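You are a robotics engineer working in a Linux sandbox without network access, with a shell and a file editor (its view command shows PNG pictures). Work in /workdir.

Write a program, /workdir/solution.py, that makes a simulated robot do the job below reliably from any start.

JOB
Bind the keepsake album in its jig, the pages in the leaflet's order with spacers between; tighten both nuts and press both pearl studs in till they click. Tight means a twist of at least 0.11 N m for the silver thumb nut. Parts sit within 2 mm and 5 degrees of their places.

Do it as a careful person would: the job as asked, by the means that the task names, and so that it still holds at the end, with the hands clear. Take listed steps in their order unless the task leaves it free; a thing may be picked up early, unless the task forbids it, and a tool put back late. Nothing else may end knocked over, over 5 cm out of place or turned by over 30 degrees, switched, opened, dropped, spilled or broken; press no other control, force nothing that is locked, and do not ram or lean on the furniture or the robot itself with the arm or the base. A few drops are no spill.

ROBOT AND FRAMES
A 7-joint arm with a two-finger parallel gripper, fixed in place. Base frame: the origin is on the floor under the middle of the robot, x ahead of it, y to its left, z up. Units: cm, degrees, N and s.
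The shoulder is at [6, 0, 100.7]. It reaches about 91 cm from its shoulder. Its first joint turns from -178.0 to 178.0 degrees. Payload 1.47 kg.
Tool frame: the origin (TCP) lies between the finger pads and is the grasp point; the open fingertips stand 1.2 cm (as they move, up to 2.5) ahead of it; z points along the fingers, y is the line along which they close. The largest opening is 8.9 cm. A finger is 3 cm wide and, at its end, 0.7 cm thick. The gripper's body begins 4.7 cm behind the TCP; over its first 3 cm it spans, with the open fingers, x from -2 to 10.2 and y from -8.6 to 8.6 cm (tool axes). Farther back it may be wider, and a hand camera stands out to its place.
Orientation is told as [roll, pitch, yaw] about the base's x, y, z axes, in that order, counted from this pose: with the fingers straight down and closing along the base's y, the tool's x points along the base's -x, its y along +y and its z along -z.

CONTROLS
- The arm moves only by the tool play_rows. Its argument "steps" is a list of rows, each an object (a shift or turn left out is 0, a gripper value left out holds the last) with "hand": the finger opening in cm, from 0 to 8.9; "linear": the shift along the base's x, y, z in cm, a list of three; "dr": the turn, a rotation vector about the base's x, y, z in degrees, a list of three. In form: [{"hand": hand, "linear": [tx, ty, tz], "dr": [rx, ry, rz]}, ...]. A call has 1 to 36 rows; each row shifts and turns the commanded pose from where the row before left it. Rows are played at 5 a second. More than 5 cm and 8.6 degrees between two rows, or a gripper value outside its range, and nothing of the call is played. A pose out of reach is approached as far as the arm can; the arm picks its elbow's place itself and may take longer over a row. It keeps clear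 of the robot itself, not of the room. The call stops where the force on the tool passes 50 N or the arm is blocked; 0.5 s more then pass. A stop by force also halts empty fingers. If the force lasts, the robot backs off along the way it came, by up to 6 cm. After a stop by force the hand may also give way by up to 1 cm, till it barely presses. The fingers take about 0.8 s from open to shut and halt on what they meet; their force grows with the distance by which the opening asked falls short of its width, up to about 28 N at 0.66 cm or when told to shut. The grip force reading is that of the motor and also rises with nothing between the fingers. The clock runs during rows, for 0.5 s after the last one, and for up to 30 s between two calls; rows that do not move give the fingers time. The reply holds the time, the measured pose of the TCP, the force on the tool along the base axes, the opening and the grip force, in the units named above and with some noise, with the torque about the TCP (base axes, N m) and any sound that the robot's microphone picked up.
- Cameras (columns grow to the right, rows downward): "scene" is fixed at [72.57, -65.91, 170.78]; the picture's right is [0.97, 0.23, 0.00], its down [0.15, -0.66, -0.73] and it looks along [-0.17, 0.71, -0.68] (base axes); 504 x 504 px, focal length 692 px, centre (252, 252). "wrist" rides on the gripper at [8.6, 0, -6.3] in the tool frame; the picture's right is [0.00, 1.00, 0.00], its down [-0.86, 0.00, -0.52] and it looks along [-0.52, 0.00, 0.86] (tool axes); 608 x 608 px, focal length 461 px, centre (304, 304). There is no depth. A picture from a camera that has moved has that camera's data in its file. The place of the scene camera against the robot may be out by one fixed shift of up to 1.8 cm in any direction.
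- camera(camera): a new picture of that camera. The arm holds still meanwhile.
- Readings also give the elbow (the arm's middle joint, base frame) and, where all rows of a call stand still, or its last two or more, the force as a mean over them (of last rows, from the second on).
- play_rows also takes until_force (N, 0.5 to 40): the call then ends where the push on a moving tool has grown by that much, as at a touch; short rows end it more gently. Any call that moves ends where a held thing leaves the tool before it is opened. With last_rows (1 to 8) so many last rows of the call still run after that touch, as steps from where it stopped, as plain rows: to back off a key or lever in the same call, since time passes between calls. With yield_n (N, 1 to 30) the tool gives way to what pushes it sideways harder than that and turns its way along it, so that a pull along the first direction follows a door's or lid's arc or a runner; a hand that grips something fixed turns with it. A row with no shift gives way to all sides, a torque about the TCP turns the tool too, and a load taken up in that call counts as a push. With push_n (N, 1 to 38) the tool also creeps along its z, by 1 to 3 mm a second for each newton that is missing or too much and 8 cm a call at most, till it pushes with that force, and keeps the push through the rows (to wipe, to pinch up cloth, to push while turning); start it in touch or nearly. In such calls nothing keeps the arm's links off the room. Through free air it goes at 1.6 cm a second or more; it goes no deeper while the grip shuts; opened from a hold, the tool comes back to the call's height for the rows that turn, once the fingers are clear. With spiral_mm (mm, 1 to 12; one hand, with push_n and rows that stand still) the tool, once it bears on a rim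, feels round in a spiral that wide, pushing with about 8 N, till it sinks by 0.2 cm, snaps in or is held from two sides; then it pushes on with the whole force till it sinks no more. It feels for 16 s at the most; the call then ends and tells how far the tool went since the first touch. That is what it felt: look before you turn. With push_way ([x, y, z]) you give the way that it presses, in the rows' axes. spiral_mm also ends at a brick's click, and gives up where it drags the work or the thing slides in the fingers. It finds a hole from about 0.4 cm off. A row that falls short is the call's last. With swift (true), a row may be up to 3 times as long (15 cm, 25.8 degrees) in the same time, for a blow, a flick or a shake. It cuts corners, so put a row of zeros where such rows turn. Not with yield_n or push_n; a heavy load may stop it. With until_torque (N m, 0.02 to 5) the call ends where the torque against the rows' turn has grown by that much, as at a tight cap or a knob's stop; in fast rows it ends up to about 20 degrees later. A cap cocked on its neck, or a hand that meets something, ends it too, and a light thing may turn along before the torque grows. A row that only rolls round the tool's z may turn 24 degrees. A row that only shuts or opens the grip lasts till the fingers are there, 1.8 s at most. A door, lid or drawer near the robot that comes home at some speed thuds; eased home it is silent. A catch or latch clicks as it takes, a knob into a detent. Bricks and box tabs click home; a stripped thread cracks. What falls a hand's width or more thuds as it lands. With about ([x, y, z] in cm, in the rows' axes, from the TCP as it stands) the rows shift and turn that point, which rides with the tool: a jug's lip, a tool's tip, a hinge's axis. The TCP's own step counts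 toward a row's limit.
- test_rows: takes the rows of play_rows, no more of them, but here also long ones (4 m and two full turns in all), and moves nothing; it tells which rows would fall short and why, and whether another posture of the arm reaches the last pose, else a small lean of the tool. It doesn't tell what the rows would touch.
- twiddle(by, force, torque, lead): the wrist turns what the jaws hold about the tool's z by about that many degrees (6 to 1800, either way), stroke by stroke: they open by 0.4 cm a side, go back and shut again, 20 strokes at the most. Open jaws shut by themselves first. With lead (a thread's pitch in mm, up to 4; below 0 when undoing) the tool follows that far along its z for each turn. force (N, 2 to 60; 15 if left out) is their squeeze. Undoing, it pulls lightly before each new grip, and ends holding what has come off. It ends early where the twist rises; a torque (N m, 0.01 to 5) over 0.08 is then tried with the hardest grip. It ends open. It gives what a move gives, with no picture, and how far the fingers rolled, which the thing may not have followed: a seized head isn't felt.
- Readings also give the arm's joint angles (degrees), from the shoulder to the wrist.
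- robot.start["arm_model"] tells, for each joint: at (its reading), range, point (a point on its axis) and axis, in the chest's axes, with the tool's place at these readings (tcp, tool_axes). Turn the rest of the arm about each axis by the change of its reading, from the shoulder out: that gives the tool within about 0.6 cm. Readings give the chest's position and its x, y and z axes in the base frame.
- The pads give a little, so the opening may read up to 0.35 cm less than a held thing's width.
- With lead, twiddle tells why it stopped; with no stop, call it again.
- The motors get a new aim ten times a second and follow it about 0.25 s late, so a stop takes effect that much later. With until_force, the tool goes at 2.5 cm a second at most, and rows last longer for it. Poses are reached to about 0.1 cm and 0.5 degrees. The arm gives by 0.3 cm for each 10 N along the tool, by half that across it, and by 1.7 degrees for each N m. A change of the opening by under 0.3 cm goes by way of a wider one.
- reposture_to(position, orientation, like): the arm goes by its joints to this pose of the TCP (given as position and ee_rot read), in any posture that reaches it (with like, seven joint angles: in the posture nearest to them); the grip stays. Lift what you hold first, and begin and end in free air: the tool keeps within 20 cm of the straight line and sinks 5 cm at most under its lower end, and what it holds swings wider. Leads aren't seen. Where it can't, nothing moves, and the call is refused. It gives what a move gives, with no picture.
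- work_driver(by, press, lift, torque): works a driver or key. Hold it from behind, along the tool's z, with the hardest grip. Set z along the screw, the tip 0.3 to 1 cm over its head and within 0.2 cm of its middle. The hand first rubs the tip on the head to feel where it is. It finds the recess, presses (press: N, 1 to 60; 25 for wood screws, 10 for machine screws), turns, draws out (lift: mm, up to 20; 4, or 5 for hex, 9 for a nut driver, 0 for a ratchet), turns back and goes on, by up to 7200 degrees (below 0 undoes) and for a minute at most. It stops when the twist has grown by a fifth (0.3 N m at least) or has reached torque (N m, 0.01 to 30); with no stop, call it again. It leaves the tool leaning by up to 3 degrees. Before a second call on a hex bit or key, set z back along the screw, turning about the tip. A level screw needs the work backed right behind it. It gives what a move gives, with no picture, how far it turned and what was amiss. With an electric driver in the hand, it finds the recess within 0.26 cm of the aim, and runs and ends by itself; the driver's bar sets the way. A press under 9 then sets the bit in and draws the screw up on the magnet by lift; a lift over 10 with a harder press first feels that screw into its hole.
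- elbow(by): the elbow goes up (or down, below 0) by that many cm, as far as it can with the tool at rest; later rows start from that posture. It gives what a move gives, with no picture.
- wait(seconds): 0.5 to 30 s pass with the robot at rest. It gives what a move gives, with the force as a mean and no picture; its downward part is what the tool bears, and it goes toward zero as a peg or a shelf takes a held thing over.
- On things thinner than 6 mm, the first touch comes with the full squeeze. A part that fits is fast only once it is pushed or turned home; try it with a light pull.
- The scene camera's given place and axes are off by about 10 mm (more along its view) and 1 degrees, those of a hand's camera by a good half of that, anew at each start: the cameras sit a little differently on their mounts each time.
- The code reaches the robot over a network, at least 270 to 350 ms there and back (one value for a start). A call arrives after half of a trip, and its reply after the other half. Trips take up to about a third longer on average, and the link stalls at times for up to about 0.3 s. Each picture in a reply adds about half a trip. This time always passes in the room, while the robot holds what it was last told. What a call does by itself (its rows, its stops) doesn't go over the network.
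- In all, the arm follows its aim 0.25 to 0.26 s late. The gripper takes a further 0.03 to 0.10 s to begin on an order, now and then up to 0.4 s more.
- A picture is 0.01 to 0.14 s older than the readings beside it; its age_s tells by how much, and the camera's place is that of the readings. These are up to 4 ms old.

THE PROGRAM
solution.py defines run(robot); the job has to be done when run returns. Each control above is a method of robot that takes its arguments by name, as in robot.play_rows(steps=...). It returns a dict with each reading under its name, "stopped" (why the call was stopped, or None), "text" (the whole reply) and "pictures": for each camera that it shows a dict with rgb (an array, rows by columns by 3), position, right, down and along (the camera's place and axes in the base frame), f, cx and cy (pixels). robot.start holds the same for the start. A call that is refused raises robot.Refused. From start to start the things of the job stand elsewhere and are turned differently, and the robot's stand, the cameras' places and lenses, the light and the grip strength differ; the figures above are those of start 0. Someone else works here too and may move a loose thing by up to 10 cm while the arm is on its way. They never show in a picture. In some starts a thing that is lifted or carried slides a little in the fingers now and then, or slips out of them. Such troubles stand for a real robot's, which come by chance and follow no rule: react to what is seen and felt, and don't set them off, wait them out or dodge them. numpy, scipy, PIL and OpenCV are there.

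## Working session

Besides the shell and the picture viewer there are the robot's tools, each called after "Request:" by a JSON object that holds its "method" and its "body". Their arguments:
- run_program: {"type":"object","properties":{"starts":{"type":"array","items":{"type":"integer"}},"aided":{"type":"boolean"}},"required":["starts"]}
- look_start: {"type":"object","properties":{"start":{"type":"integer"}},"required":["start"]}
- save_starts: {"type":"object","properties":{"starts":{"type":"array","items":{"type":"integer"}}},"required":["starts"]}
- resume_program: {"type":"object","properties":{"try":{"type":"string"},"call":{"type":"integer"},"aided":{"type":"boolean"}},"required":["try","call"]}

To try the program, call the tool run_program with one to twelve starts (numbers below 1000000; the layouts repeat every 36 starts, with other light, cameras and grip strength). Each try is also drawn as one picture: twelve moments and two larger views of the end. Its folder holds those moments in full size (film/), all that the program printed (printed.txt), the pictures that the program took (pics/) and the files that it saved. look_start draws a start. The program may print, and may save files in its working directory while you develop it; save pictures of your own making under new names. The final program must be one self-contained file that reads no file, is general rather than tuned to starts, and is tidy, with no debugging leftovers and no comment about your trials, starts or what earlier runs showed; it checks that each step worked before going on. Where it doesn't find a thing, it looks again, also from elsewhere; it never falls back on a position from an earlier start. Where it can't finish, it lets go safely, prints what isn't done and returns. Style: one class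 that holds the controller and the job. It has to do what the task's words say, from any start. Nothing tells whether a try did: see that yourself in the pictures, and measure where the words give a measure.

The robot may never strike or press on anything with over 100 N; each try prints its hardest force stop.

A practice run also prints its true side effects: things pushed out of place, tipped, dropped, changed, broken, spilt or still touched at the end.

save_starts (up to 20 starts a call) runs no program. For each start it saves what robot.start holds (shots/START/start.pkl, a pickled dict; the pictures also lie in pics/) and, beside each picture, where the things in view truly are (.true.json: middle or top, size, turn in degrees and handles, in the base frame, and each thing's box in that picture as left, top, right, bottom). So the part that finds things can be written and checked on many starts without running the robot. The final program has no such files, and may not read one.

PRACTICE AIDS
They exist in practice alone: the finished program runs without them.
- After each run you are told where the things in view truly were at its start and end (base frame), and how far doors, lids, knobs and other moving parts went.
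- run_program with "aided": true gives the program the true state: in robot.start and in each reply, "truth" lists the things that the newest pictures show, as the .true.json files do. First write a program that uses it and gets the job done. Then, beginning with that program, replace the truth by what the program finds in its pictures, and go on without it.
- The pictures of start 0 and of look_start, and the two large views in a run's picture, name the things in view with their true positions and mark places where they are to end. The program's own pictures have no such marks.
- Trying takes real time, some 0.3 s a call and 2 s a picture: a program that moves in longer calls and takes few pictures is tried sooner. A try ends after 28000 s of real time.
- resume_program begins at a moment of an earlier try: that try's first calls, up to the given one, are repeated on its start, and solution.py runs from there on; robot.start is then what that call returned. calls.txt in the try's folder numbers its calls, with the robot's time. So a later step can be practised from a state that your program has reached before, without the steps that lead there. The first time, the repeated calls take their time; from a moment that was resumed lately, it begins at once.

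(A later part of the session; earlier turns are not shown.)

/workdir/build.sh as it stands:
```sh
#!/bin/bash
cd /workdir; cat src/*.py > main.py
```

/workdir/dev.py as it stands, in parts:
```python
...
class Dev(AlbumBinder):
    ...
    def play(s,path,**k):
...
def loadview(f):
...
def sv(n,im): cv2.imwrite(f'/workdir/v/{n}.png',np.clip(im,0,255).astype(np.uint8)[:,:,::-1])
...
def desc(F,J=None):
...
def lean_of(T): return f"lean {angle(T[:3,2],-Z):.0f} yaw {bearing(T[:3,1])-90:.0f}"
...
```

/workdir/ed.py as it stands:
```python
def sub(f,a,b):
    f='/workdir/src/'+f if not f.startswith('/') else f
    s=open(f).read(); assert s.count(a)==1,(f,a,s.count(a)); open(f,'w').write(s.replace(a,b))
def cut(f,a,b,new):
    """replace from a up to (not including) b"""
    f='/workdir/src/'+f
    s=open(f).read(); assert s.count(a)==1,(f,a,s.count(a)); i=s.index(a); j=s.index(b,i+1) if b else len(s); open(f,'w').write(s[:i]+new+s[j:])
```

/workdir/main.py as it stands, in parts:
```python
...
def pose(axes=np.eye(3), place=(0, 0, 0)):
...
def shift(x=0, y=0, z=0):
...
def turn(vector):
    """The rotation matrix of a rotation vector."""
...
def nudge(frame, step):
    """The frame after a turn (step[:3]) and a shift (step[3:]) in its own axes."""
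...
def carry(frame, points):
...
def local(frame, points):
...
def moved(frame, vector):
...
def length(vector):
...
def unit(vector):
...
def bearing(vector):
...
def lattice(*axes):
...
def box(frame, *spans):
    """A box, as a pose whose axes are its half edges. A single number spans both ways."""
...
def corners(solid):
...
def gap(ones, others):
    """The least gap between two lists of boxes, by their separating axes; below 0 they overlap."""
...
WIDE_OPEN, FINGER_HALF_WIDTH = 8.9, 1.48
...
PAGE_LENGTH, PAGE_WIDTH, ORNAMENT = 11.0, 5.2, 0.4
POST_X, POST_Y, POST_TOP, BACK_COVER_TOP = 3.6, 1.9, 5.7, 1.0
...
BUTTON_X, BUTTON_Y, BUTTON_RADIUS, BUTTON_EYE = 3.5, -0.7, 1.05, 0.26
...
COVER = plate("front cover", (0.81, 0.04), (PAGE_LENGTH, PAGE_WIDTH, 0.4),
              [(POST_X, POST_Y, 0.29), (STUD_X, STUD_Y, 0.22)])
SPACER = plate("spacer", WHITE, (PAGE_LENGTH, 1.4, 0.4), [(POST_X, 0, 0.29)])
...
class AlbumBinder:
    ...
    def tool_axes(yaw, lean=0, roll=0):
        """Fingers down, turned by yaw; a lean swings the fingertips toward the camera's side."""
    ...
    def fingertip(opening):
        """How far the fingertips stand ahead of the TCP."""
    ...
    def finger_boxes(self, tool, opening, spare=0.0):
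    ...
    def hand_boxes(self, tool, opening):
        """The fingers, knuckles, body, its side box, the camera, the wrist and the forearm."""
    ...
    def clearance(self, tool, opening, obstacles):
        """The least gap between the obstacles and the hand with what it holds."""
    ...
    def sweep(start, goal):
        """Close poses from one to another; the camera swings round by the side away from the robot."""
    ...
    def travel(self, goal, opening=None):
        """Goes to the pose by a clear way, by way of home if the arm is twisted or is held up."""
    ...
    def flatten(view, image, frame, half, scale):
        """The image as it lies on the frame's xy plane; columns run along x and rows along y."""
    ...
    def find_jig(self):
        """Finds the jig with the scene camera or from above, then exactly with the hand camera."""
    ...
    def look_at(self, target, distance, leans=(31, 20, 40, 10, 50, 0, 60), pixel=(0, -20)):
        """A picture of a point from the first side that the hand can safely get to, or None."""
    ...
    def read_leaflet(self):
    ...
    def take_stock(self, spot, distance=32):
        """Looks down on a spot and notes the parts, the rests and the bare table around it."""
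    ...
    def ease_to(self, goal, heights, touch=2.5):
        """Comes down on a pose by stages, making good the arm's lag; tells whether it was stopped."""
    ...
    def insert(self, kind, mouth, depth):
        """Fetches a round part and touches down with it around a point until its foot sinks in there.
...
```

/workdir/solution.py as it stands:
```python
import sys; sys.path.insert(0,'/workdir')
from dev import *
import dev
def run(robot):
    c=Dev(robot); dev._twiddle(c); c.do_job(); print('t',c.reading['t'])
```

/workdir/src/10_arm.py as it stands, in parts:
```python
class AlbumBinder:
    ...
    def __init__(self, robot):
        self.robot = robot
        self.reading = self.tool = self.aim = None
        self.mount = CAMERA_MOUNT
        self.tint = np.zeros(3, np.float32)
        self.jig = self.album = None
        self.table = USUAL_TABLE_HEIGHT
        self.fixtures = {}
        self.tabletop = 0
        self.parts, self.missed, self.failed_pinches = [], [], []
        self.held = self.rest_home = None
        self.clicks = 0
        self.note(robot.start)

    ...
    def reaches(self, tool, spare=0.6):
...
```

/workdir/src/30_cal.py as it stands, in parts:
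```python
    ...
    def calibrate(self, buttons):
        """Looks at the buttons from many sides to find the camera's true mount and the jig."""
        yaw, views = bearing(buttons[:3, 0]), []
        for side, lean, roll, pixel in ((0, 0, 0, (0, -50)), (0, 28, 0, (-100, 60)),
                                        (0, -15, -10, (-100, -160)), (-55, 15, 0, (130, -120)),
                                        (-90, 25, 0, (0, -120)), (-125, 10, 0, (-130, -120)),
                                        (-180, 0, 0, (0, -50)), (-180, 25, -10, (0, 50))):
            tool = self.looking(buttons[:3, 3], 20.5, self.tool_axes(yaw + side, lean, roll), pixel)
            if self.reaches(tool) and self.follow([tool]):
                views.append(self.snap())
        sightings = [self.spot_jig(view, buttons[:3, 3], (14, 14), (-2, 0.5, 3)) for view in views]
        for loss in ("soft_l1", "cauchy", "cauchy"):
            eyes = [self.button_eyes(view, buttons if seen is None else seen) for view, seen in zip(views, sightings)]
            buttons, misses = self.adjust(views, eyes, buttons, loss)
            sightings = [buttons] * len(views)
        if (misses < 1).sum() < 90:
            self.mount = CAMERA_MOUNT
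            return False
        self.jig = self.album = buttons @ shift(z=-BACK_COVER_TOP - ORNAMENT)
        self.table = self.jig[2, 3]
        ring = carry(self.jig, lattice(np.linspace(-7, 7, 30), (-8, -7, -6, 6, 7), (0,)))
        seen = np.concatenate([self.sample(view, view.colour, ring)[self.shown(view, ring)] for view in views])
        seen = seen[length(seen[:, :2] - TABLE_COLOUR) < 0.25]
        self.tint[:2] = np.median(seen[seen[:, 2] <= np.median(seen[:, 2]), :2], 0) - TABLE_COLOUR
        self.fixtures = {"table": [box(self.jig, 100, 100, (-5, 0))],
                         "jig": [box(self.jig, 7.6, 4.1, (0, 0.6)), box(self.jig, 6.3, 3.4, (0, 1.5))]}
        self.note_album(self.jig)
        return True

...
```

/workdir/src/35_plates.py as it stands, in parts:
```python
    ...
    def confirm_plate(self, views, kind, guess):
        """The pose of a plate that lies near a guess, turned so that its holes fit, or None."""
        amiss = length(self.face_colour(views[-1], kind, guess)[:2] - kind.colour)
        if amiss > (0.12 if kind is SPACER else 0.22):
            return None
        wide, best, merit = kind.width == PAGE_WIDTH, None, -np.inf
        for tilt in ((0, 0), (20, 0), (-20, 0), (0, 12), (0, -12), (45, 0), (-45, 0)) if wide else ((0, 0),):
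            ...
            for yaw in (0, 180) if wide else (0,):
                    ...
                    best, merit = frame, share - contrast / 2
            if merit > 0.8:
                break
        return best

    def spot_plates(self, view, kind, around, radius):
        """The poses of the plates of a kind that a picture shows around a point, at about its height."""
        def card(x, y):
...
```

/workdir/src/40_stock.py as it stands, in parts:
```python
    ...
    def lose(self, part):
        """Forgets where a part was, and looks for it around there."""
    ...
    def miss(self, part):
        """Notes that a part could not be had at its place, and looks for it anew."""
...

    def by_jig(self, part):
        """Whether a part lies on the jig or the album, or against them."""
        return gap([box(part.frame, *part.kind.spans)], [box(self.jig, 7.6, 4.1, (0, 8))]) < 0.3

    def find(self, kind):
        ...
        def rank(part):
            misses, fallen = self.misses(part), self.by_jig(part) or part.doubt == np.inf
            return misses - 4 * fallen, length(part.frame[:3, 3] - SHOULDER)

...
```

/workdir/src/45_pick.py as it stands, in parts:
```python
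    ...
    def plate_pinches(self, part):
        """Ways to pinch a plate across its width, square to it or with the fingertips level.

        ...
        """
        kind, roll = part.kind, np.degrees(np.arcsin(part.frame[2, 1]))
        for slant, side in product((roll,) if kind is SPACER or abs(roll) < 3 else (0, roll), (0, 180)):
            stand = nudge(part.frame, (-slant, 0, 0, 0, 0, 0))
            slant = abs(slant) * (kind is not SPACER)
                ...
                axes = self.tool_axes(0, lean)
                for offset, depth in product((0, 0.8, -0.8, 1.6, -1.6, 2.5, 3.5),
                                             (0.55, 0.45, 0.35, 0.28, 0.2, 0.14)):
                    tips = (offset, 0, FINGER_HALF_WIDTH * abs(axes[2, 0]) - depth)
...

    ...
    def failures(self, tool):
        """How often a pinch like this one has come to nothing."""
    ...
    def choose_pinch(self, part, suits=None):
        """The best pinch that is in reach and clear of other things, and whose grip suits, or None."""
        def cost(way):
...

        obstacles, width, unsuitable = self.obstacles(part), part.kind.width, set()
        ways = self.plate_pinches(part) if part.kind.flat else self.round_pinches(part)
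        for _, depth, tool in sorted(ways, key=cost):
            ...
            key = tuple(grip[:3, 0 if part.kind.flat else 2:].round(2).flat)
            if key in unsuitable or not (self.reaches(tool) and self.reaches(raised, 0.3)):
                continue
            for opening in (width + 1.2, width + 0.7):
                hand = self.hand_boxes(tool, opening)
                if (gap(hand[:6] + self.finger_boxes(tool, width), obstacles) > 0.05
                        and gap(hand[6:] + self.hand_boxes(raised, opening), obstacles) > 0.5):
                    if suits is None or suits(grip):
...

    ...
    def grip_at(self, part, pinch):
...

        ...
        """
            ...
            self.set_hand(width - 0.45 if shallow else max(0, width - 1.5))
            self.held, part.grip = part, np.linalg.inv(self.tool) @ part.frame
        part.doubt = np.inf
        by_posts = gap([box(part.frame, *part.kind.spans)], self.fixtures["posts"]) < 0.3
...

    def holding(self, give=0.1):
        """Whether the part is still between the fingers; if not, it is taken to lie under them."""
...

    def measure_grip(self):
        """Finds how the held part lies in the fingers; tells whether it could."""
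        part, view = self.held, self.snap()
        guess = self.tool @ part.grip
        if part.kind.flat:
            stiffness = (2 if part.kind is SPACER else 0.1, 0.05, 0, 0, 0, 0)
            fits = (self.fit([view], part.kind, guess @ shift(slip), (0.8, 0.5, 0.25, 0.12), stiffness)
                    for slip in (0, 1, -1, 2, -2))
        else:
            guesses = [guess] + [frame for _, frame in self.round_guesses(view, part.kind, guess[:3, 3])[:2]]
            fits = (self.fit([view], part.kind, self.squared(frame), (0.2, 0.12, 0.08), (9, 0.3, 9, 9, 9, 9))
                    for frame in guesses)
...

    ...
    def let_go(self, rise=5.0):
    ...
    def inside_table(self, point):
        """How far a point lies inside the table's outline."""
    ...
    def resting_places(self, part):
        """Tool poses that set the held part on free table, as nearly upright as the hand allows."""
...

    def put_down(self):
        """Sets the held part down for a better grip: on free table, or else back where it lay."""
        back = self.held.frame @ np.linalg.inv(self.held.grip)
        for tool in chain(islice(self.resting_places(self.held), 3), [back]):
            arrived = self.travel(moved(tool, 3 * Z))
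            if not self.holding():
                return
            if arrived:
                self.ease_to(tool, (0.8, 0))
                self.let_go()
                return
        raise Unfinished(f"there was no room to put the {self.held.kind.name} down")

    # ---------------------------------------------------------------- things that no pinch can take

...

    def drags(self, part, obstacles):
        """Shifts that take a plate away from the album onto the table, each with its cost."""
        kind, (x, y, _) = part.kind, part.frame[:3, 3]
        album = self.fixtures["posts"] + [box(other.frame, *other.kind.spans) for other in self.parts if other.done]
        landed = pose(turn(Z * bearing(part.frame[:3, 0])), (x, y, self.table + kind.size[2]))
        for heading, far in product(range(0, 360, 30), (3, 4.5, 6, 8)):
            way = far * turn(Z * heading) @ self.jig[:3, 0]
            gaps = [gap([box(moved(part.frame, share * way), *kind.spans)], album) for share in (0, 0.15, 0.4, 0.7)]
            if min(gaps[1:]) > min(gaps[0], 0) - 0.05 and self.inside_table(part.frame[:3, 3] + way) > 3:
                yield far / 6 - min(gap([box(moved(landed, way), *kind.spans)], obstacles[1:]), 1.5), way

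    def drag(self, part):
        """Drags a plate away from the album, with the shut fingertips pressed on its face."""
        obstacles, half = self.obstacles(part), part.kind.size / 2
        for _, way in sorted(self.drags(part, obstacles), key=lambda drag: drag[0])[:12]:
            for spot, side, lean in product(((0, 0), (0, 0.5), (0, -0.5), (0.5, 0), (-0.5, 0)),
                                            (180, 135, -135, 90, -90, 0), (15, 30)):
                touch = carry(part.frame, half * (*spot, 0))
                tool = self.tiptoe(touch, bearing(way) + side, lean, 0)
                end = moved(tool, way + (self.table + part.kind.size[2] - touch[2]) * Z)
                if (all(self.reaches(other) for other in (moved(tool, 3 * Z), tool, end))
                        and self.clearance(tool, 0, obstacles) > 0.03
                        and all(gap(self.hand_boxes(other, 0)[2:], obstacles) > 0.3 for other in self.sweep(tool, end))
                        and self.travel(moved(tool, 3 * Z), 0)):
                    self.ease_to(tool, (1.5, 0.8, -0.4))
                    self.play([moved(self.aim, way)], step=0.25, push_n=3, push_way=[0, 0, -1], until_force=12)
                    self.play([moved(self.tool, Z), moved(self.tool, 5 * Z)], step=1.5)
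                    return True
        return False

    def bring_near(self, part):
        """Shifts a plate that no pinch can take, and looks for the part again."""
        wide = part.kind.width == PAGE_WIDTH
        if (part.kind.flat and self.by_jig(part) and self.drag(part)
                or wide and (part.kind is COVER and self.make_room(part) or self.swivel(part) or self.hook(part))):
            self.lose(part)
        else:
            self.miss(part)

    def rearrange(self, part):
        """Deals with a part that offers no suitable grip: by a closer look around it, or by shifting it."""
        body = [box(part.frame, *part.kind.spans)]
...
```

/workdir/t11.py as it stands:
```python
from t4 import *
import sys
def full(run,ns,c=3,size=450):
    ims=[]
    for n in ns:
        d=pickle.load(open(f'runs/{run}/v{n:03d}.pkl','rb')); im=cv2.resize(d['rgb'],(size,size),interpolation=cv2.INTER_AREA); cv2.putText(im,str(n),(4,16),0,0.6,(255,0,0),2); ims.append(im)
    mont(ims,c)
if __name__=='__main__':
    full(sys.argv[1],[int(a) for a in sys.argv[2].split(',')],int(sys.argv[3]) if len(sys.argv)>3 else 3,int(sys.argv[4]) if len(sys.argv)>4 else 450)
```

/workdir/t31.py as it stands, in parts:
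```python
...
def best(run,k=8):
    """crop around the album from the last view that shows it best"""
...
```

```bash
cd /workdir && cat > fr.py <<'E'
import sys; sys.path.insert(0,'/workdir')
from dev import *
def run(robot):
    c=Dev(robot); c.find_jig(); c.read_leaflet(); c.take_stock(carry(c.jig,(0,-5,0)))
    def where():
        c.look_at(carry(c.jig,(0,-10,0)),25); t=[t for t in c.truth if 'front' in t['name']][0]; return np.array(t['centre']),t['yaw']
    p,y=where()
    for i,(lean,roll,opening,force) in enumerate(((0,0,0,3),(15,0,0,3),(0,20,0,3),(0,0,0,10),(0,35,8.9,3),(0,0,0,1.5))):
        way=c.jig[:3,0]*3*(1 if i%2 else -1)
        axes=c.tool_axes(-135,lean,roll)
        pts=np.concatenate([corners(s) for s in c.finger_boxes(pose(axes),opening)[:2]]); low=pts[pts[:,2]<pts[:,2].min()+0.02].mean(0)
        tool=pose(axes,p+0.2*Z-low)
        c.travel(moved(tool,3*Z),opening); c.ease_to(tool,(1.5,0.8,-0.4))
        r=c.play([moved(c.aim,way)],step=0.25,push_n=force,push_way=[0,0,-1],until_force=20); F=c.reading['ft_force']
        c.play([moved(c.tool,Z),moved(c.tool,5*Z)],step=1.5)
        q,y2=where(); print(lean,roll,opening,force,'moved',(q-p)@c.jig[:3,:3],y2-y,r,np.array(F)@c.jig[:3,:3]); p,y=q,y2
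E
cp fr.py solution.py
```

```text
(no output)
```

Request:
{"method": "run_program", "body": {"starts": [1003], "aided": true}}

```text
start 1003: the program ran to its end; ended at 182 s after 75 calls; force stops 0; side effects: none; picture: runs/044_start1003/film.png
truly, at the start (base frame, cm): spacer strip middle [41.4, 30.5, 75.8], turned -45.0 degrees; pink page middle [83.8, -0.1, 75.9], turned -42.0 degrees; spacer strip middle [44.2, 33.3, 75.8], turned -45.0 degrees; yellow page middle [79.2, 15.1, 75.9], turned -42.0 degrees; spacer strip middle [47.0, 36.1, 75.8], turned -45.0 degrees; green page middle [78.4, -6.2, 75.9], turned -42.0 degrees; spacer strip middle [49.8, 39.0, 75.8], turned -45.0 degrees; blue page middle [73.8, 9.0, 75.9], turned -42.0 degrees; spacer strip middle [52.7, 41.8, 75.8], turned -45.0 degrees; purple page middle [68.3, 2.9, 75.9], turned -42.0 degrees; spacer strip middle [55.5, 44.6, 75.8], turned -45.0 degrees; front cover middle [56.9, 20.6, 74.2], turned -11.0 degrees; silver thumb nut middle [46.3, 22.7, 74.5], turned -81.0 degrees; pearl stud middle [62.5, 59.0, 74.8], turned -91.0 degrees; silver thumb nut middle [32.2, 32.7, 74.5], turned 162.0 degrees; pearl stud middle [31.3, 41.7, 74.8], turned 67.0 degrees
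truly, at the end (base frame, cm): spacer strip middle [41.4, 30.5, 75.8], turned -45.0 degrees; pink page middle [83.8, -0.1, 75.9], turned -42.0 degrees; spacer strip middle [44.2, 33.3, 75.8], turned -45.0 degrees; yellow page middle [79.2, 15.1, 75.9], turned -42.0 degrees; spacer strip middle [47.0, 36.1, 75.8], turned -45.0 degrees; spacer strip middle [49.8, 39.0, 75.8], turned -45.0 degrees; blue page middle [73.8, 9.0, 75.9], turned -42.0 degrees; spacer strip middle [52.7, 41.8, 75.8], turned -45.0 degrees; purple page middle [68.3, 2.9, 75.9], turned -42.0 degrees; spacer strip middle [55.5, 44.6, 75.8], turned -45.0 degrees; front cover middle [56.7, 21.8, 74.2], turned -14.0 degrees; silver thumb nut middle [46.3, 22.7, 74.5], turned -81.0 degrees; pearl stud middle [62.5, 59.0, 74.8], turned -91.0 degrees; silver thumb nut middle [32.2, 32.7, 74.5], turned 162.0 degrees; pearl stud middle [31.3, 41.7, 74.8], turned 67.0 degrees; back cover middle [62.9, 28.7, 77.2], turned -45.0 degrees
0 0 0 3 moved [-0.85  0.14  0.  ] 0.0 None [ 0.21 -0.49  2.3 ]
15 0 0 3 moved [0.92 0.21 0.  ] 0.0 None [0.07 0.78 1.  ]
0 20 0 3 moved [-0.78  0.21  0.  ] 0.0 None [ 0.85 -0.42  2.6 ]
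0 0 0 10 moved [0.99 0.14 0.  ] -1.0 stopped in row 10: the force on the tool changed by as much as was asked; the commanded pose now lies on the row's line, as far along as the tool got [ 0.71 -0.28  1.5 ]
0 35 8.9 3 moved [-2.12 -0.    0.  ] -2.0 None [0.64 0.5  2.2 ]
0 0 0 1.5 moved [0.85 0.   0.  ] 0.0 None [-0.64 -0.35  1.1 ]
```

```bash
cd /workdir && cat > t43.py <<'E'
from dev import *
ims=[]
for n in (1,2,5,8):
    b,v=loadview(f'runs/043_start1003/v{n:03d}.pkl'); b2,_=loadview('runs/043_start1003/v010.pkl'); v.camera=v.tool@b2.mount
    im=b.flatten(v,v.rgb,b2.jig@shift(z=1.0),(9,5.5),45)[::-1].copy()
    for u in range(-8,9):
        for w in range(-5,6): cv2.circle(im,(int((u+9)*45),int((5.5-w)*45)),2,(0,0,255),-1)
    print(local(b2.jig,v.camera[:3,3])); ims.append(im)
sv('m',np.vstack([np.hstack(ims[:2]),np.hstack(ims[2:])]))
E
python t43.py
```

```text
[-2.27 -1.17 35.48]
[-8.09  0.41 18.96]
[ 0.34 -2.55 20.65]
[ 5.56  2.77 20.28]
```

View /workdir/v/m.png

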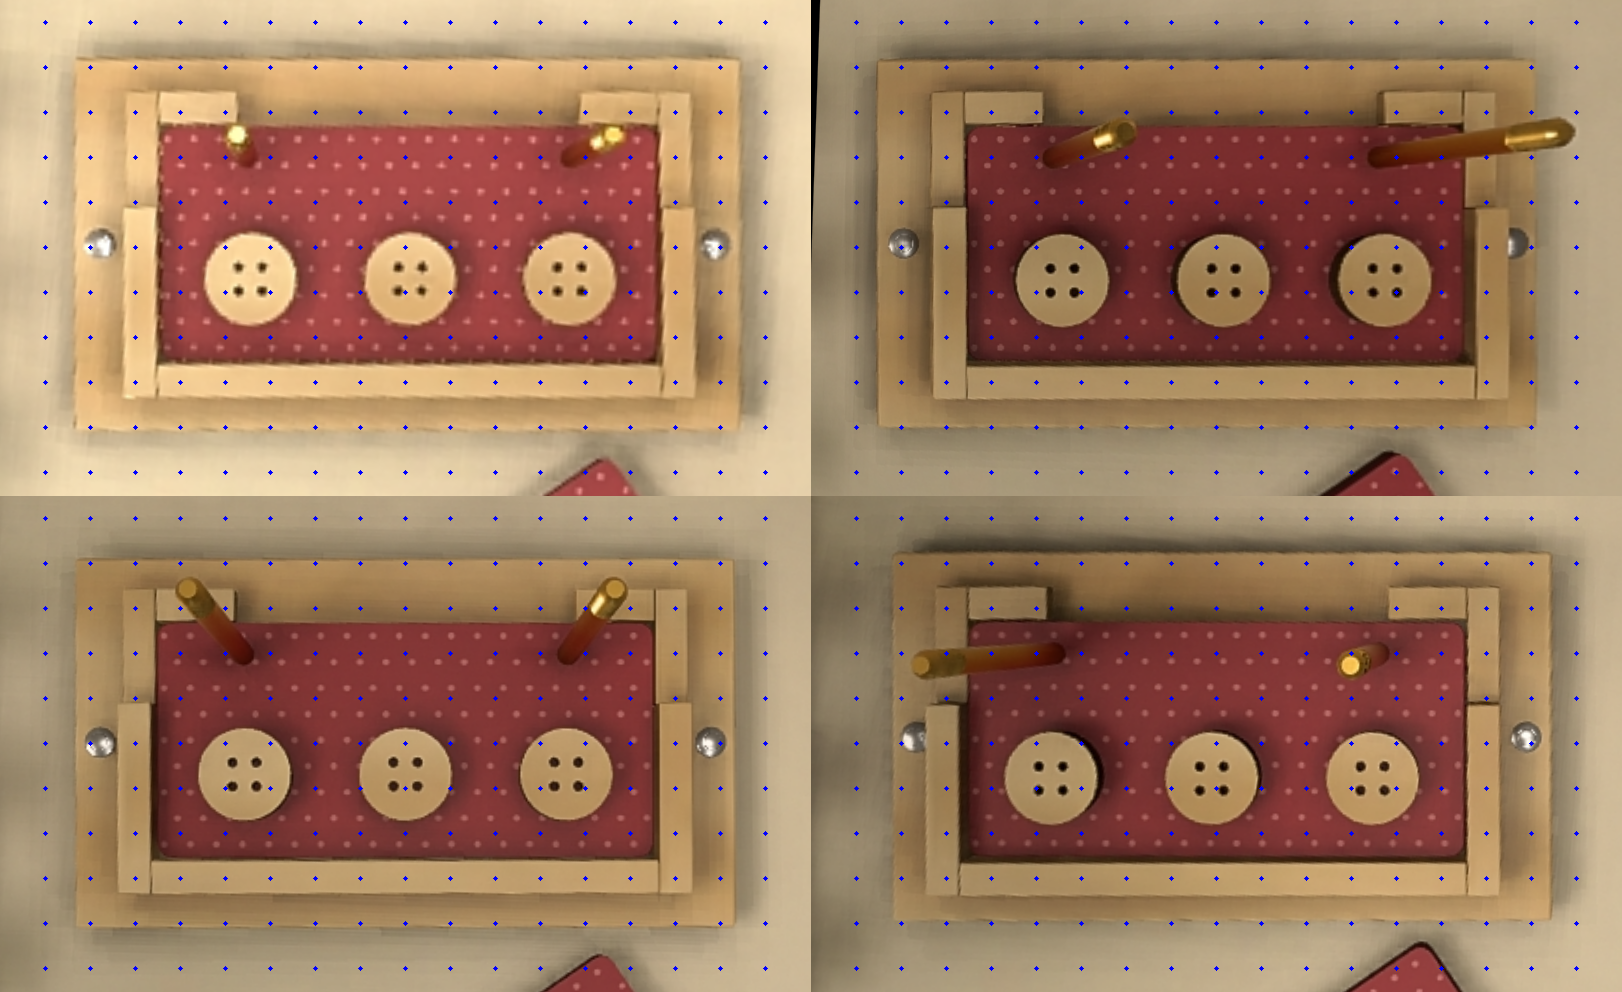

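```bash
cd /workdir && cat > e1.py <<'E'
from ed import *
sub('30_cal.py','''"jig": [box(self.jig, 7.6, 4.1, (0, 0.6)), box(self.jig, 6.3, 3.4, (0, 1.5))]}''',
'''"jig": [box(self.jig, 7.6, 4.1, (0, 0.6)), box(self.jig, 6.3, 3.4, (0, BACK_COVER_TOP)),
                                 box(self.jig, 6.3, (-3.4, 0.9), (0, 1.5))]}''')
cut('45_pick.py','    def drags(self','    def bring_near','''    def drags(self, part, obstacles):
        """Ways to shift a plate along one of its sides away from the album: cost, own direction and shift."""
        kind, (x, y, _) = part.kind, part.frame[:3, 3]
        album = self.fixtures["posts"] + [box(other.frame, *other.kind.spans) for other in self.parts if other.done]
        landed = pose(turn(Z * bearing(part.frame[:3, 0])), (x, y, self.table + kind.size[2]))
        for ahead, far in product((X, -X, Y, -Y), (3, 4.5, 6, 8)):
            way = far * unit(part.frame[:3, :3] @ ahead * (1, 1, 0))
            gaps = [gap([box(moved(part.frame, share * way), *kind.spans)], album) for share in (0, 0.15, 0.4, 0.7)]
            end = box(moved(landed, way), *kind.spans)
            if (min(gaps[1:]) > min(gaps[0], 0) - 0.15 and self.inside_table(end[:3, 3]) > 3
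                    and gap([end], self.fixtures["leaflet"]) > 1):
                yield far / 4 - min(gap([end], obstacles[1:]), 2) - length((end - self.album)[:3, 3]) / 5, ahead, way

    def catches(self, part, ahead):
        """Poses of the shut fingertips to drag a plate with: behind its edge or ornament, or on its face."""
        edge = -ahead * part.kind.size / 2
        spots = [(0, edge - 0.3 * ahead - 0.15 * Z), (4, edge + ahead)]
        spots += [(0.5, BUTTON_Y * Y - 1.2 * ahead)] * int(part.kind.spans[2][1] > 0 and ahead[1] != 0)
        for (cost, spot), lean, yaw in product(spots, (0, 20, 40), (0, 90, 180, 270)):
            axes = self.tool_axes(yaw, lean)
            tips = lattice((-FINGER_HALF_WIDTH, FINGER_HALF_WIDTH), (-0.7, 0.7), (self.fingertip(0),)) @ axes.T
            tips = tips[tips[:, 2] < tips[:, 2].min() + 0.1]
            front = tips.mean(0) + ahead * np.ptp(tips @ ahead) / 2
            yield cost + lean / 40 - abs(axes[:, 1] @ ahead) / 4, part.frame @ pose(axes, spot - front)

    def drag(self, part):
        """Drags a plate to a freer place, with the shut fingertips lightly pressed down."""
        obstacles = self.obstacles(part)
        ways = [(cost + extra + 2 * self.failures(tool), tool, way) for cost, ahead, way in self.drags(part, obstacles)
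                for extra, tool in self.catches(part, ahead)]
        for _, tool, way in sorted(ways, key=lambda way: way[0]):
            above, end = moved(tool, 3 * Z), moved(tool, way + min(0, self.table + 0.4 - part.frame[2, 3]) * Z)
            if (all(self.reaches(other) for other in (above, tool, end))
                    and all(self.clearance(other, 0, obstacles) > 0.03 for other in (above, tool))
                    and all(gap(self.hand_boxes(other, 0)[2:], obstacles) > 0.2 for other in self.sweep(tool, end))
                    and self.travel(above, 0)):
                self.failed_pinches.append(tool)
                self.ease_to(tool, (1.5, 0.8, -0.4))
                self.play([moved(self.aim, way)], step=0.25, push_n=2, push_way=[0, 0, -1], until_force=10)
                self.play([moved(self.tool, Z), moved(self.tool, 5 * Z)], step=1.5)
                return True
        return False

''')
cut('45_pick.py','    def bring_near','    def rearrange','''    def bring_near(self, part):
        """Shifts a plate that no pinch can take, and looks for the part again."""
        means = [self.drag] * part.kind.flat
        if part.kind.width == PAGE_WIDTH and self.from_jig(part) > 2:
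            means = [self.make_room] * (part.kind is COVER) + [self.swivel, self.hook, self.drag]
        if any(shift_by(part) for shift_by in means):
            self.lose(part)
        else:
            self.miss(part)

''')
sub('40_stock.py','''    def by_jig(self, part):
        """Whether a part lies on the jig or the album, or against them."""
        return gap([box(part.frame, *part.kind.spans)], [box(self.jig, 7.6, 4.1, (0, 8))]) < 0.3
''','''    def from_jig(self, part):
        """How far a part lies from the jig and the album."""
        return gap([box(part.frame, *part.kind.spans)], [box(self.jig, 7.6, 4.1, (0, 8))])
''')
sub('40_stock.py','self.by_jig(part) or','self.from_jig(part) < 0.3 or')
sub('45_pick.py','''        kind, roll = part.kind, np.degrees(np.arcsin(part.frame[2, 1]))
        for slant, side''','''        kind, roll = part.kind, np.degrees(np.arcsin(part.frame[2, 1]))
        offsets = (0, 0.8, -0.8, 1.6, -1.6, 2.5, 3.5) + (-2.5, -3.5, 4.7, -4.7) * (kind is SPACER)
        for slant, side''')
sub('45_pick.py','''product((0, 0.8, -0.8, 1.6, -1.6, 2.5, 3.5),
                                             (0.55, 0.45, 0.35, 0.28, 0.2, 0.14)):''','''product(offsets, (0.55, 0.45, 0.35, 0.28, 0.2, 0.14)):''')
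sub('45_pick.py','''        ways = self.plate_pinches(part) if''','''        near = [solid for solid in obstacles if gap([box(part.frame, *part.kind.spans)], [solid]) < 4] or obstacles
        ways = self.plate_pinches(part) if''')
sub('45_pick.py','''            if key in unsuitable or not (self.reaches(tool) and self.reaches(raised, 0.3)):
                continue''','''            if (key in unsuitable or gap(self.finger_boxes(tool, width), near) < 0.05
                    or not (self.reaches(tool) and self.reaches(raised, 0.3))):
                continue''')
sub('45_pick.py','''                if (gap(hand[:6] + self.finger_boxes(tool, width), obstacles) > 0.05
                        and gap(hand[6:] + self.hand_boxes(raised, opening), obstacles) > 0.5):''','''                if gap(hand[:6], obstacles) > 0.05 and gap(hand[6:] + self.hand_boxes(raised, opening), obstacles) > 0.5:''')
sub('35_plates.py','''            if merit > 0.8:
                break
        return best
''','''            if merit > 0.8:
                break
        if kind is SPACER and best is not None and best[2, 3] < self.table + kind.size[2] + 0.1:
            return pose(turn(Z * bearing(best[:3, 0])), (*best[:2, 3], max(best[2, 3], self.table + kind.size[2])))
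        return best
''')
# second look at a held part
sub('45_pick.py','''    def measure_grip(self):
        """Finds how the held part lies in the fingers; tells whether it could."""
''','''    def measure_grip(self):
        """Finds how the held part lies in the fingers, if need be in another light; tells whether it could."""
        if self.see_grip():
            return True
        start = self.aim
        seen = self.travel(nudge(moved(start, 4 * Z), (0, 12, 25, 0, 0, 0))) and self.holding() and self.see_grip()
        return self.travel(start) and self.holding() and seen

    def see_grip(self):
        """Fits the held part to a new picture; tells whether it fitted."""
''')
sub('45_pick.py','''            self.held, part.grip = part, np.linalg.inv(self.tool) @ part.frame
''','''            self.held, self.pinched_at, part.grip = part, pinch.tool, np.linalg.inv(self.tool) @ part.frame
''')
sub('10_arm.py','self.held = self.rest_home = None','self.held = self.pinched_at = self.rest_home = None')
cut('45_pick.py','    def put_down(self','    # ---------------------------------------------------------------- things that no','''    def put_down(self):
        """Sets the held part down for a better grip: on free table, back where it lay, or right below."""
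        for tool in chain(islice(self.resting_places(self.held), 3), [self.pinched_at]):
            if self.travel(moved(tool, 3 * Z)) or not self.holding():
                break
        else:
            tool = moved(self.tool, (self.table + 2 - self.tool[2, 3]) * Z)
        if self.holding():
            self.ease_to(tool, (0.8, 0))
            self.let_go()

''')
E
python e1.py; ./build.sh; cat > t44.py <<'E'
from dev import *
import time,glob
def setup(f):
    b,v=loadview(f'runs/{f}.pkl'); b.aim=b.tool; b.album=b.jig; b.tabletop=np.zeros((161,241),np.uint8); b.tabletop[42:142,51:234]=1
    b.fixtures['jig']=[box(b.jig, 7.6, 4.1, (0, 0.6)), box(b.jig, 6.3, 3.4, (0, BACK_COVER_TOP)),box(b.jig, 6.3, (-3.4, 0.9), (0, 1.5))]
    return b,v
if __name__=='__main__':
  for f in ('041_start209/v068','041_start212/v058','041_start213/v028','041_start213/v031','041_start215/'+sorted(glob.glob('runs/041_start215/v*.pkl'))[-2][-8:-4]):
    b,v=setup(f); p=min([p for p in b.parts if not p.done and p.kind.flat],key=b.from_jig)
    if p.frame[2,3]<b.table+0.5 and p.kind is SPACER: p.frame=pose(turn(Z*bearing(p.frame[:3,0])),(*p.frame[:2,3],b.table+0.4))
    t=time.time(); k=b.choose_pinch(p); print(f,p.kind.name,desc(p.frame,b.jig),'pinch',k and (lean_of(k.tool),k.depth,local(b.jig,k.tool[:3,3])),round(time.time()-t,1))
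    def tv(g,o): print('   drag from',local(b.jig,carry(g,(0,0,2.45)))-3*Z,lean_of(g)); return True
    b.travel=tv; b.ease_to=lambda *a:0; b.play=lambda path,**k: 'push_n' in k and print('   way',(path[0]-b.aim)[:3,3]@b.jig[:3,:3])
    t=time.time(); print('  ',b.drag(p),round(time.time()-t,1))
E
python t44.py
```

```text
041_start209/v068 spacer [-2.81  6.04  0.4 ] yaw 2.7 tilt [0. 0.] pinch ('lean 38 yaw -222', 0.2, array([-5.16,  5.93,  3.1 ])) 0.6
   drag from [4.46 6.37 0.25] lean 0 yaw -42
   way [-3.   -0.14  0.  ]
   True 0.2
041_start212/v058 spacer [-0.27  4.07  1.11] yaw -1.0 tilt [25.5 -0.8] pinch None 0.7
   False 0.2
041_start213/v028 blue page [14.85 -3.79  2.03] yaw -6.0 tilt [-0.2 -1. ] pinch ('lean 1 yaw -51', 0.55, array([14.82, -3.78,  3.7 ])) 0.0
   drag from [ 8.39 -3.11  1.77] lean 1 yaw -141
   way [ 2.98 -0.31  0.  ]
   True 0.1
041_start213/v031 yellow page [ 1.97 -5.3   1.01] yaw 0.1 tilt [16.7  0.1] pinch None 0.9
   drag from [ 0.58 -4.3   1.84] lean 26 yaw -45
   way [ 0. -3.  0.]
   True 0.2
041_start215/v055 yellow page [ 0.18 -6.01  0.36] yaw 0.1 tilt [7.4 0.3] pinch None 0.7
   drag from [-6.32 -6.    0.25] lean 7 yaw 45
   way [3.   0.01 0.  ]
   True 0.3
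```

```bash
cd /workdir && cat > t45.py <<'E'
from t44 import *
b,v=setup('041_start212/v058'); p=min([p for p in b.parts if not p.done and p.kind.flat],key=b.from_jig)
groups=dict(b.fixtures,stack=[box(q.frame,*q.kind.spans) for q in b.parts if q.done],loose=[box(q.frame,*q.kind.spans) for q in b.parts if not q.done and q is not p])
print(len(groups['stack']))
def why(t,o):
    h=b.hand_boxes(t,o); return b.reaches(t),{n:[(i,round(float(gap([x],s)),2)) for i,x in enumerate(h) if gap([x],s)<0.05] for n,s in groups.items() if gap(h,s)<0.05}
for c,d,t in sorted(b.plate_pinches(p),key=lambda w:w[0])[:6]: print(lean_of(t),d,why(t,2.1))
print([(round(float(c),1),a) for c,a,w in b.drags(p,b.obstacles(p))])
for c,t in sorted(b.catches(p,X),key=lambda w:w[0])[:6]: print(lean_of(t),why(t,0))
for c,t in sorted(b.catches(p,-X),key=lambda w:w[0])[:6]: print(lean_of(t),why(t,0))
E
python t45.py; python t11.py 041_start212 56 1 500
```

```text
10
lean 1 yaw -46 0.55 (np.True_, {'jig': [(0, -0.46)], 'stack': [(0, -0.37), (2, -1.22)]})
lean 1 yaw -226 0.55 (np.True_, {'jig': [(1, -0.46)], 'stack': [(1, -0.37), (3, -1.22)]})
lean 1 yaw -46 0.45 (np.True_, {'jig': [(0, -0.36)], 'stack': [(0, -0.37), (2, -1.22)]})
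lean 1 yaw -226 0.45 (np.True_, {'jig': [(1, -0.36)], 'stack': [(1, -0.37), (3, -1.22)]})
lean 1 yaw -46 0.55 (np.True_, {'jig': [(0, -0.44)], 'stack': [(0, -0.39), (2, -1.23)]})
lean 1 yaw -46 0.55 (np.True_, {'jig': [(0, -0.47)], 'stack': [(0, -0.36), (2, -1.2)]})
[(0.2, array([1., 0., 0.])), (0.4, array([1., 0., 0.])), (0.5, array([1., 0., 0.])), (0.7, array([1., 0., 0.])), (0.1, array([-1., -0., -0.])), (0.3, array([-1., -0., -0.])), (0.4, array([-1., -0., -0.])), (0.5, array([-1., -0., -0.])), (-2.3, array([0., 1., 0.]))]
lean 26 yaw 44 (np.False_, {'jig': [(0, -0.35), (1, -0.36)], 'stack': [(2, -0.18), (4, -0.59)], 'loose': [(1, -0.44)]})
lean 26 yaw -136 (np.False_, {'jig': [(0, -0.36), (1, -0.35)], 'stack': [(3, -0.18), (5, -0.59)], 'loose': [(0, -0.44)]})
lean 26 yaw -226 (np.False_, {'jig': [(1, -0.02)], 'loose': [(0, -0.68), (1, -0.05)]})
lean 26 yaw -46 (np.False_, {'jig': [(0, -0.02)], 'loose': [(0, -0.05), (1, -0.68)]})
lean 6 yaw 44 (np.False_, {'jig': [(0, -0.22), (1, -0.01)], 'stack': [(2, -0.12)]})
lean 46 yaw -136 (np.False_, {'stack': [(3, -0.12), (5, -0.76)], 'loose': [(0, -0.16)]})
lean 26 yaw 44 (np.False_, {'jig': [(0, -0.17), (1, -0.58)], 'posts': [(5, -0.78)], 'stack': [(1, -0.11), (3, -0.92), (5, -0.47)]})
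lean 26 yaw -136 (np.False_, {'jig': [(0, -0.58), (1, -0.17)], 'posts': [(4, -0.78)], 'stack': [(0, -0.11), (2, -0.92), (4, -0.47)]})
lean 26 yaw -226 (np.False_, {'jig': [(1, -0.11)], 'stack': [(1, 0.02), (2, -0.13), (3, -0.15), (5, -0.18)]})
lean 26 yaw -46 (np.False_, {'jig': [(0, -0.11)], 'stack': [(0, 0.02), (2, -0.15), (3, -0.13), (4, -0.18)]})
lean 6 yaw 44 (np.True_, {'jig': [(0, -0.12), (1, -0.23)], 'posts': [(5, -0.78)], 'stack': [(1, -0.13), (3, -0.96)]})
lean 46 yaw -136 (np.False_, {'posts': [(4, -0.78)], 'stack': [(2, -0.94), (4, -0.64)]})
```

View /workdir/v/m.png

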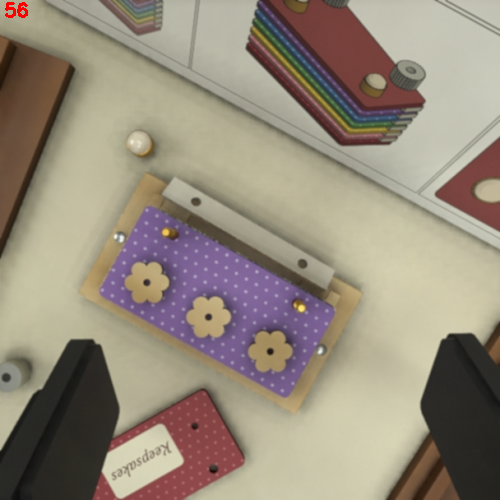

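```bash
cd /workdir && cat > e1.py <<'E'
from ed import *
cut('45_pick.py','    def drags(self','    def drag(self','''    def drags(self, part, obstacles):
        """Ways to shift a plate along one of its sides to a freer place: cost, own direction and shift."""
        kind, (x, y, _) = part.kind, part.frame[:3, 3]
        album = self.fixtures["posts"] + [box(other.frame, *other.kind.spans) for other in self.parts if other.done]
        landed = pose(turn(Z * bearing(part.frame[:3, 0])), (x, y, self.table + kind.size[2]))
        for ahead, far in product((X, -X, Y, -Y), (3, 4.5, 6, 8)):
            way = far * landed[:3, :3] @ ahead
            gaps = [gap([box(moved(part.frame, share * way), *kind.spans)], album) for share in (0, 0.15, 0.4, 0.7)]
            end = box(moved(landed, way), *kind.spans[:2], 9)
            if (min(gaps[1:]) > min(gaps[0], 0) - 0.15 and self.inside_table(end[:3, 3]) > 3
                    and gap([box(moved(landed, way), *kind.spans)], self.fixtures["leaflet"]) > 1):
                fingers = box(moved(landed, way), 2, kind.width / 2 + 1.2, 9)
                room = sum(np.clip(gap([solid], obstacles[1:]), -2, 1) for solid in (end, fingers))
                yield far / 4 - room - length((end - self.album)[:2, 3]) / 5, ahead, way

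    def catches(self, part, ahead):
        """Poses of the shut fingertips to drag a plate with: behind its edge or ornament, or on its face."""
        edge, across = -ahead * part.kind.size / 2, np.cross(Z, ahead)
        spots = [(2 * abs(share), edge - 0.3 * ahead + share * across * (part.kind.size / 2 + 0.3) - 0.15 * Z)
                 for share in (0, 0.5, -0.5, 1, -1)] + [(5, edge + ahead)]
        spots += [(0.5, BUTTON_Y * Y - 1.2 * ahead)] * int(part.kind.spans[2][1] > 0 and ahead[1] != 0)
        stands = (np.eye(3), part.frame[:3, :3].T @ turn(Z * bearing(part.frame[:3, 0])))
        for (cost, spot), stand, lean, yaw in product(spots, stands, (0, 20, 40), (0, 90, 180, 270)):
            axes = stand @ self.tool_axes(yaw, lean)
            tips = lattice((-FINGER_HALF_WIDTH, FINGER_HALF_WIDTH), (-0.7, 0.7), (self.fingertip(0),)) @ axes.T
            lowest = tips[tips[:, 2] < tips[:, 2].min() + 0.15]
            front = lowest.mean(0) + ahead * np.ptp(lowest @ ahead) / 2
            if cost == 5 or front @ ahead > max(tips @ ahead) - 0.2:
                yield cost + lean / 40 - abs(axes[:, 1] @ ahead) / 4, part.frame @ pose(axes, spot - front)

''')
E
python e1.py; ./build.sh; python t44.py
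```

```text
041_start209/v068 spacer [-2.81  6.04  0.4 ] yaw 2.7 tilt [0. 0.] pinch ('lean 38 yaw -222', 0.2, array([-5.16,  5.93,  3.1 ])) 0.6
   drag from [4.46 6.37 0.25] lean 0 yaw -42
   way [-3.   -0.14  0.  ]
   True 0.7
041_start212/v058 spacer [-0.27  4.07  1.11] yaw -1.0 tilt [25.5 -0.8] pinch None 0.6
   False 1.1
041_start213/v028 blue page [14.85 -3.79  2.03] yaw -6.0 tilt [-0.2 -1. ] pinch ('lean 1 yaw -51', 0.55, array([14.82, -3.78,  3.7 ])) 0.0
   drag from [ 8.39 -3.11  1.77] lean 1 yaw -141
   way [ 2.98 -0.31  0.  ]
   True 0.2
041_start213/v031 yellow page [ 1.97 -5.3   1.01] yaw 0.1 tilt [16.7  0.1] pinch None 0.8
   drag from [ 0.58 -4.3   1.84] lean 26 yaw -45
   way [ 0.01 -3.    0.  ]
   True 0.2
041_start215/v055 yellow page [ 0.18 -6.01  0.36] yaw 0.1 tilt [7.4 0.3] pinch None 0.6
   drag from [ 0.18 -5.12  0.57] lean 0 yaw -45
   way [ 0.01 -3.    0.  ]
   True 0.6
```

```bash
cd /workdir && sed -i '/^for c,d,t/,$d' t45.py && cat >> t45.py <<'E'
for a in (X,-X,Y):
  for c,t in sorted(b.catches(p,a),key=lambda w:w[0]):
    r,w=why(t,0)
    if r and min([g for l in w.values() for i,g in l]+[0])>-0.1: print(a,round(c,1),lean_of(t),local(b.jig,carry(t,(0,0,2.45))),w,why(moved(t,3*Z),0), why(moved(t,3*p.frame[:3,:3]@a-0.7*Z),0))
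E
python t45.py | cut -c1-250 | head -20
```

```text
10
[1. 0. 0.] 2.5 lean 20 yaw -46 [-7.46  4.46  1.84] {'loose': [(1, 0.04)]} (np.True_, {}) (np.True_, {'posts': [(4, -0.67)], 'stack': [(4, -0.04)]})
[-1. -0. -0.] -0.0 lean 0 yaw -226 [7.   3.31 1.08] {'stack': [(1, -0.05), (3, -0.09)]} (np.True_, {'stack': [(1, -0.07)]}) (np.True_, {'jig': [(0, -0.26), (1, -0.66)], 'posts': [(3, -0.36), (5, -1.36)], 'stack': [(1, -0.03), (3, -0.89), (5, -0.13)]}
[-1. -0. -0.] -0.0 lean 0 yaw -46 [7.   3.31 1.08] {'stack': [(0, -0.05), (2, -0.09)]} (np.True_, {'stack': [(0, -0.07)]}) (np.True_, {'jig': [(0, -0.66), (1, -0.26)], 'posts': [(2, -0.36), (4, -1.36)], 'stack': [(0, -0.03), (2, -0.89), (4, -0.13)]})
[-1. -0. -0.] 1.0 lean 0 yaw -46 [7.   3.76 1.3 ] {'stack': [(2, -0.09)]} (np.True_, {}) (np.True_, {'jig': [(0, -0.31), (1, -0.05)], 'posts': [(4, -1.15)], 'stack': [(2, -0.44)]})
[-1. -0. -0.] 1.0 lean 0 yaw -226 [7.   3.76 1.3 ] {'stack': [(3, -0.09)]} (np.True_, {}) (np.True_, {'jig': [(0, -0.05), (1, -0.31)], 'posts': [(5, -1.15)], 'stack': [(3, -0.44)]})
[-1. -0. -0.] 2.0 lean 0 yaw -46 [7.01 4.21 1.51] {'stack': [(2, 0.01)]} (np.True_, {}) (np.True_, {'posts': [(4, -0.93)], 'stack': [(2, 0.01)]})
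[-1. -0. -0.] 2.0 lean 0 yaw -226 [7.01 4.21 1.51] {'stack': [(3, 0.01)]} (np.True_, {}) (np.True_, {'posts': [(5, -0.93)], 'stack': [(3, 0.01)]})
[-1. -0. -0.] 2.5 lean 20 yaw -226 [6.91 4.21 2.  ] {'posts': [(5, 0.04)], 'stack': [(3, 0.01)]} (np.True_, {}) (np.True_, {'posts': [(5, -0.32)], 'stack': [(3, 0.03), (5, 0.04)]})
```

```bash
cd /workdir && cat > e1.py <<'E'
from ed import *
cut('45_pick.py','        for (cost, spot), stand','    def drag(self','''        for (cost, spot), stand, lean, yaw in product(spots, stands, (0, 20, 40), range(0, 360, 30)):
            axes = stand @ self.tool_axes(yaw, lean)
            tips = lattice((-FINGER_HALF_WIDTH, FINGER_HALF_WIDTH), (-0.7, 0.7), (self.fingertip(0),)) @ axes.T
            lowest = tips[tips[:, 2] < tips[:, 2].min() + 0.15]
            front = lowest[lowest @ ahead > max(lowest @ ahead) - 0.2].mean(0)
            if front @ ahead > max(tips @ ahead - 2 * (tips[:, 2] - front[2])) - 0.4:
                yield (cost + lean / 40 + (yaw % 90 > 0) - abs(axes[:, 1] @ ahead) / 4,
                       part.frame @ pose(axes, spot - front))

''')
E
python e1.py; ./build.sh; python t44.py
```

```text
041_start209/v068 spacer [-2.81  6.04  0.4 ] yaw 2.7 tilt [0. 0.] pinch ('lean 38 yaw -222', 0.2, array([-5.16,  5.93,  3.1 ])) 0.4
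   drag from [-7.69  4.51  0.76] lean 20 yaw -252
   way [3.   0.14 0.  ]
   True 0.7
041_start212/v058 spacer [-0.27  4.07  1.11] yaw -1.0 tilt [25.5 -0.8] pinch None 0.5
   False 4.5
041_start213/v028 blue page [14.85 -3.79  2.03] yaw -6.0 tilt [-0.2 -1. ] pinch ('lean 1 yaw -51', 0.55, array([14.82, -3.78,  3.7 ])) 0.0
   drag from [ 8.39 -3.11  1.77] lean 1 yaw -141
   way [ 2.98 -0.31  0.  ]
   True 0.6
041_start213/v031 yellow page [ 1.97 -5.3   1.01] yaw 0.1 tilt [16.7  0.1] pinch None 0.8
   drag from [ 0.58 -4.3   1.84] lean 26 yaw -45
   way [ 0.01 -3.    0.  ]
   True 0.5
041_start215/v055 yellow page [ 0.18 -6.01  0.36] yaw 0.1 tilt [7.4 0.3] pinch None 0.8
   drag from [ 0.18 -6.65  1.38] lean 40 yaw 45
   way [ 0.01 -3.    0.  ]
   True 1.1
```

```bash
cd /workdir && cat > e1.py <<'E'
from ed import *
cut('45_pick.py','    def catches(self','    def bring_near','''    def catches(self, part, ahead):
        """Ways to set fingertips behind a plate's edge or ornament, or on its face: cost, opening and pose.

        The fingertips are shut, or else one finger of the open hand pushes with its back or its side.
        """
        edge, across = -ahead * part.kind.size / 2, np.cross(Z, ahead) * (part.kind.size / 2 + 0.3)
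        spots = [(2 * abs(share), edge - 0.3 * ahead + share * across - 0.15 * Z) for share in (0, 0.5, -0.5, 1, -1)]
        spots += [(6, edge + ahead)] + [(0.5, BUTTON_Y * Y - 1.2 * ahead)] * bool(part.kind.spans[2][1] * ahead[1])
        stands = (np.eye(3), part.frame[:3, :3].T @ turn(Z * bearing(part.frame[:3, 0])))
        for stand, lean, yaw, side in product(stands, (0, 20, 40), (0, 90, 180, 270), (0, 1, -1)):
            axes, opening = stand @ self.tool_axes(yaw, lean), WIDE_OPEN * abs(side)
            faces = side * (opening / 2 + np.array([0, 0.7])) if side else (-0.7, 0.7)
            tips = lattice((-FINGER_HALF_WIDTH, FINGER_HALF_WIDTH), faces, (self.fingertip(opening),)) @ axes.T
            lowest = tips[tips[:, 2] < tips[:, 2].min() + 0.15]
            front = lowest.mean(0) + ahead * np.ptp(lowest @ ahead) / 2
            if front @ ahead > max(tips @ ahead) - 0.2 and side * axes[:, 1] @ ahead > -0.5:
                for cost, spot in spots:
                    yield (cost + lean / 40 + abs(side) / 2 - abs(axes[:, 1] @ ahead) / 4, opening,
                           part.frame @ pose(axes, spot - front))

    def drag(self, part):
        """Drags a plate to a freer place, with the fingertips lightly pressed down."""
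        obstacles = self.obstacles(part)
        ways = [(cost + extra + 2 * self.failures(tool), opening, tool, way)
                for cost, ahead, way in self.drags(part, obstacles) for extra, opening, tool in self.catches(part, ahead)]
        for _, opening, tool, way in sorted(ways, key=lambda way: way[0]):
            above, end = moved(tool, 3 * Z), moved(tool, way + min(0, self.table + 0.6 - part.frame[2, 3]) * Z)
            if (all(self.reaches(other) for other in (above, tool, end))
                    and all(self.clearance(other, opening, obstacles) > 0.03 for other in (tool, above))
                    and all(gap(self.hand_boxes(other, opening)[2:], obstacles) > 0.2 for other in self.sweep(tool, end))
                    and self.travel(above, opening)):
                self.failed_pinches.append(tool)
                self.ease_to(tool, (1.5, 0.8, -0.4))
                self.play([moved(self.aim, way)], step=0.25, push_n=2, push_way=[0, 0, -1], until_force=10)
                self.play([moved(self.tool, Z), moved(self.tool, 6 * Z)], step=1.5)
                return True
        return False

''')
E
python e1.py; ./build.sh; sed -i "s/lean_of(g)); return/lean_of(g),o); return/" t44.py; python t44.py
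```

```text
041_start209/v068 spacer [-2.81  6.04  0.4 ] yaw 2.7 tilt [0. 0.] pinch ('lean 38 yaw -222', 0.2, array([-5.16,  5.93,  3.1 ])) 0.5
   drag from [4.46 6.37 0.25] lean 0 yaw -42 0.0
   way [-3.   -0.14  0.  ]
   True 1.1
041_start212/v058 spacer [-0.27  4.07  1.11] yaw -1.0 tilt [25.5 -0.8] pinch None 0.6
   drag from [ 6.92 -1.14 -0.19] lean 0 yaw -46 8.9
   way [-3.    0.05  0.  ]
   True 0.4
041_start213/v028 blue page [14.85 -3.79  2.03] yaw -6.0 tilt [-0.2 -1. ] pinch ('lean 1 yaw -51', 0.55, array([14.82, -3.78,  3.7 ])) 0.0
   drag from [ 8.39 -3.11  1.77] lean 1 yaw -141 0.0
   way [ 2.98 -0.31  0.  ]
   True 0.1
041_start213/v031 yellow page [ 1.97 -5.3   1.01] yaw 0.1 tilt [16.7  0.1] pinch None 0.7
   drag from [ 0.58 -4.3   1.84] lean 26 yaw -45 0.0
   way [ 0.01 -3.    0.  ]
   True 0.2
041_start215/v055 yellow page [ 0.18 -6.01  0.36] yaw 0.1 tilt [7.4 0.3] pinch None 0.7
   drag from [ 0.16 -0.24 -0.17] lean 7 yaw -45 8.9
   way [ 0.01 -3.    0.  ]
   True 0.2
```

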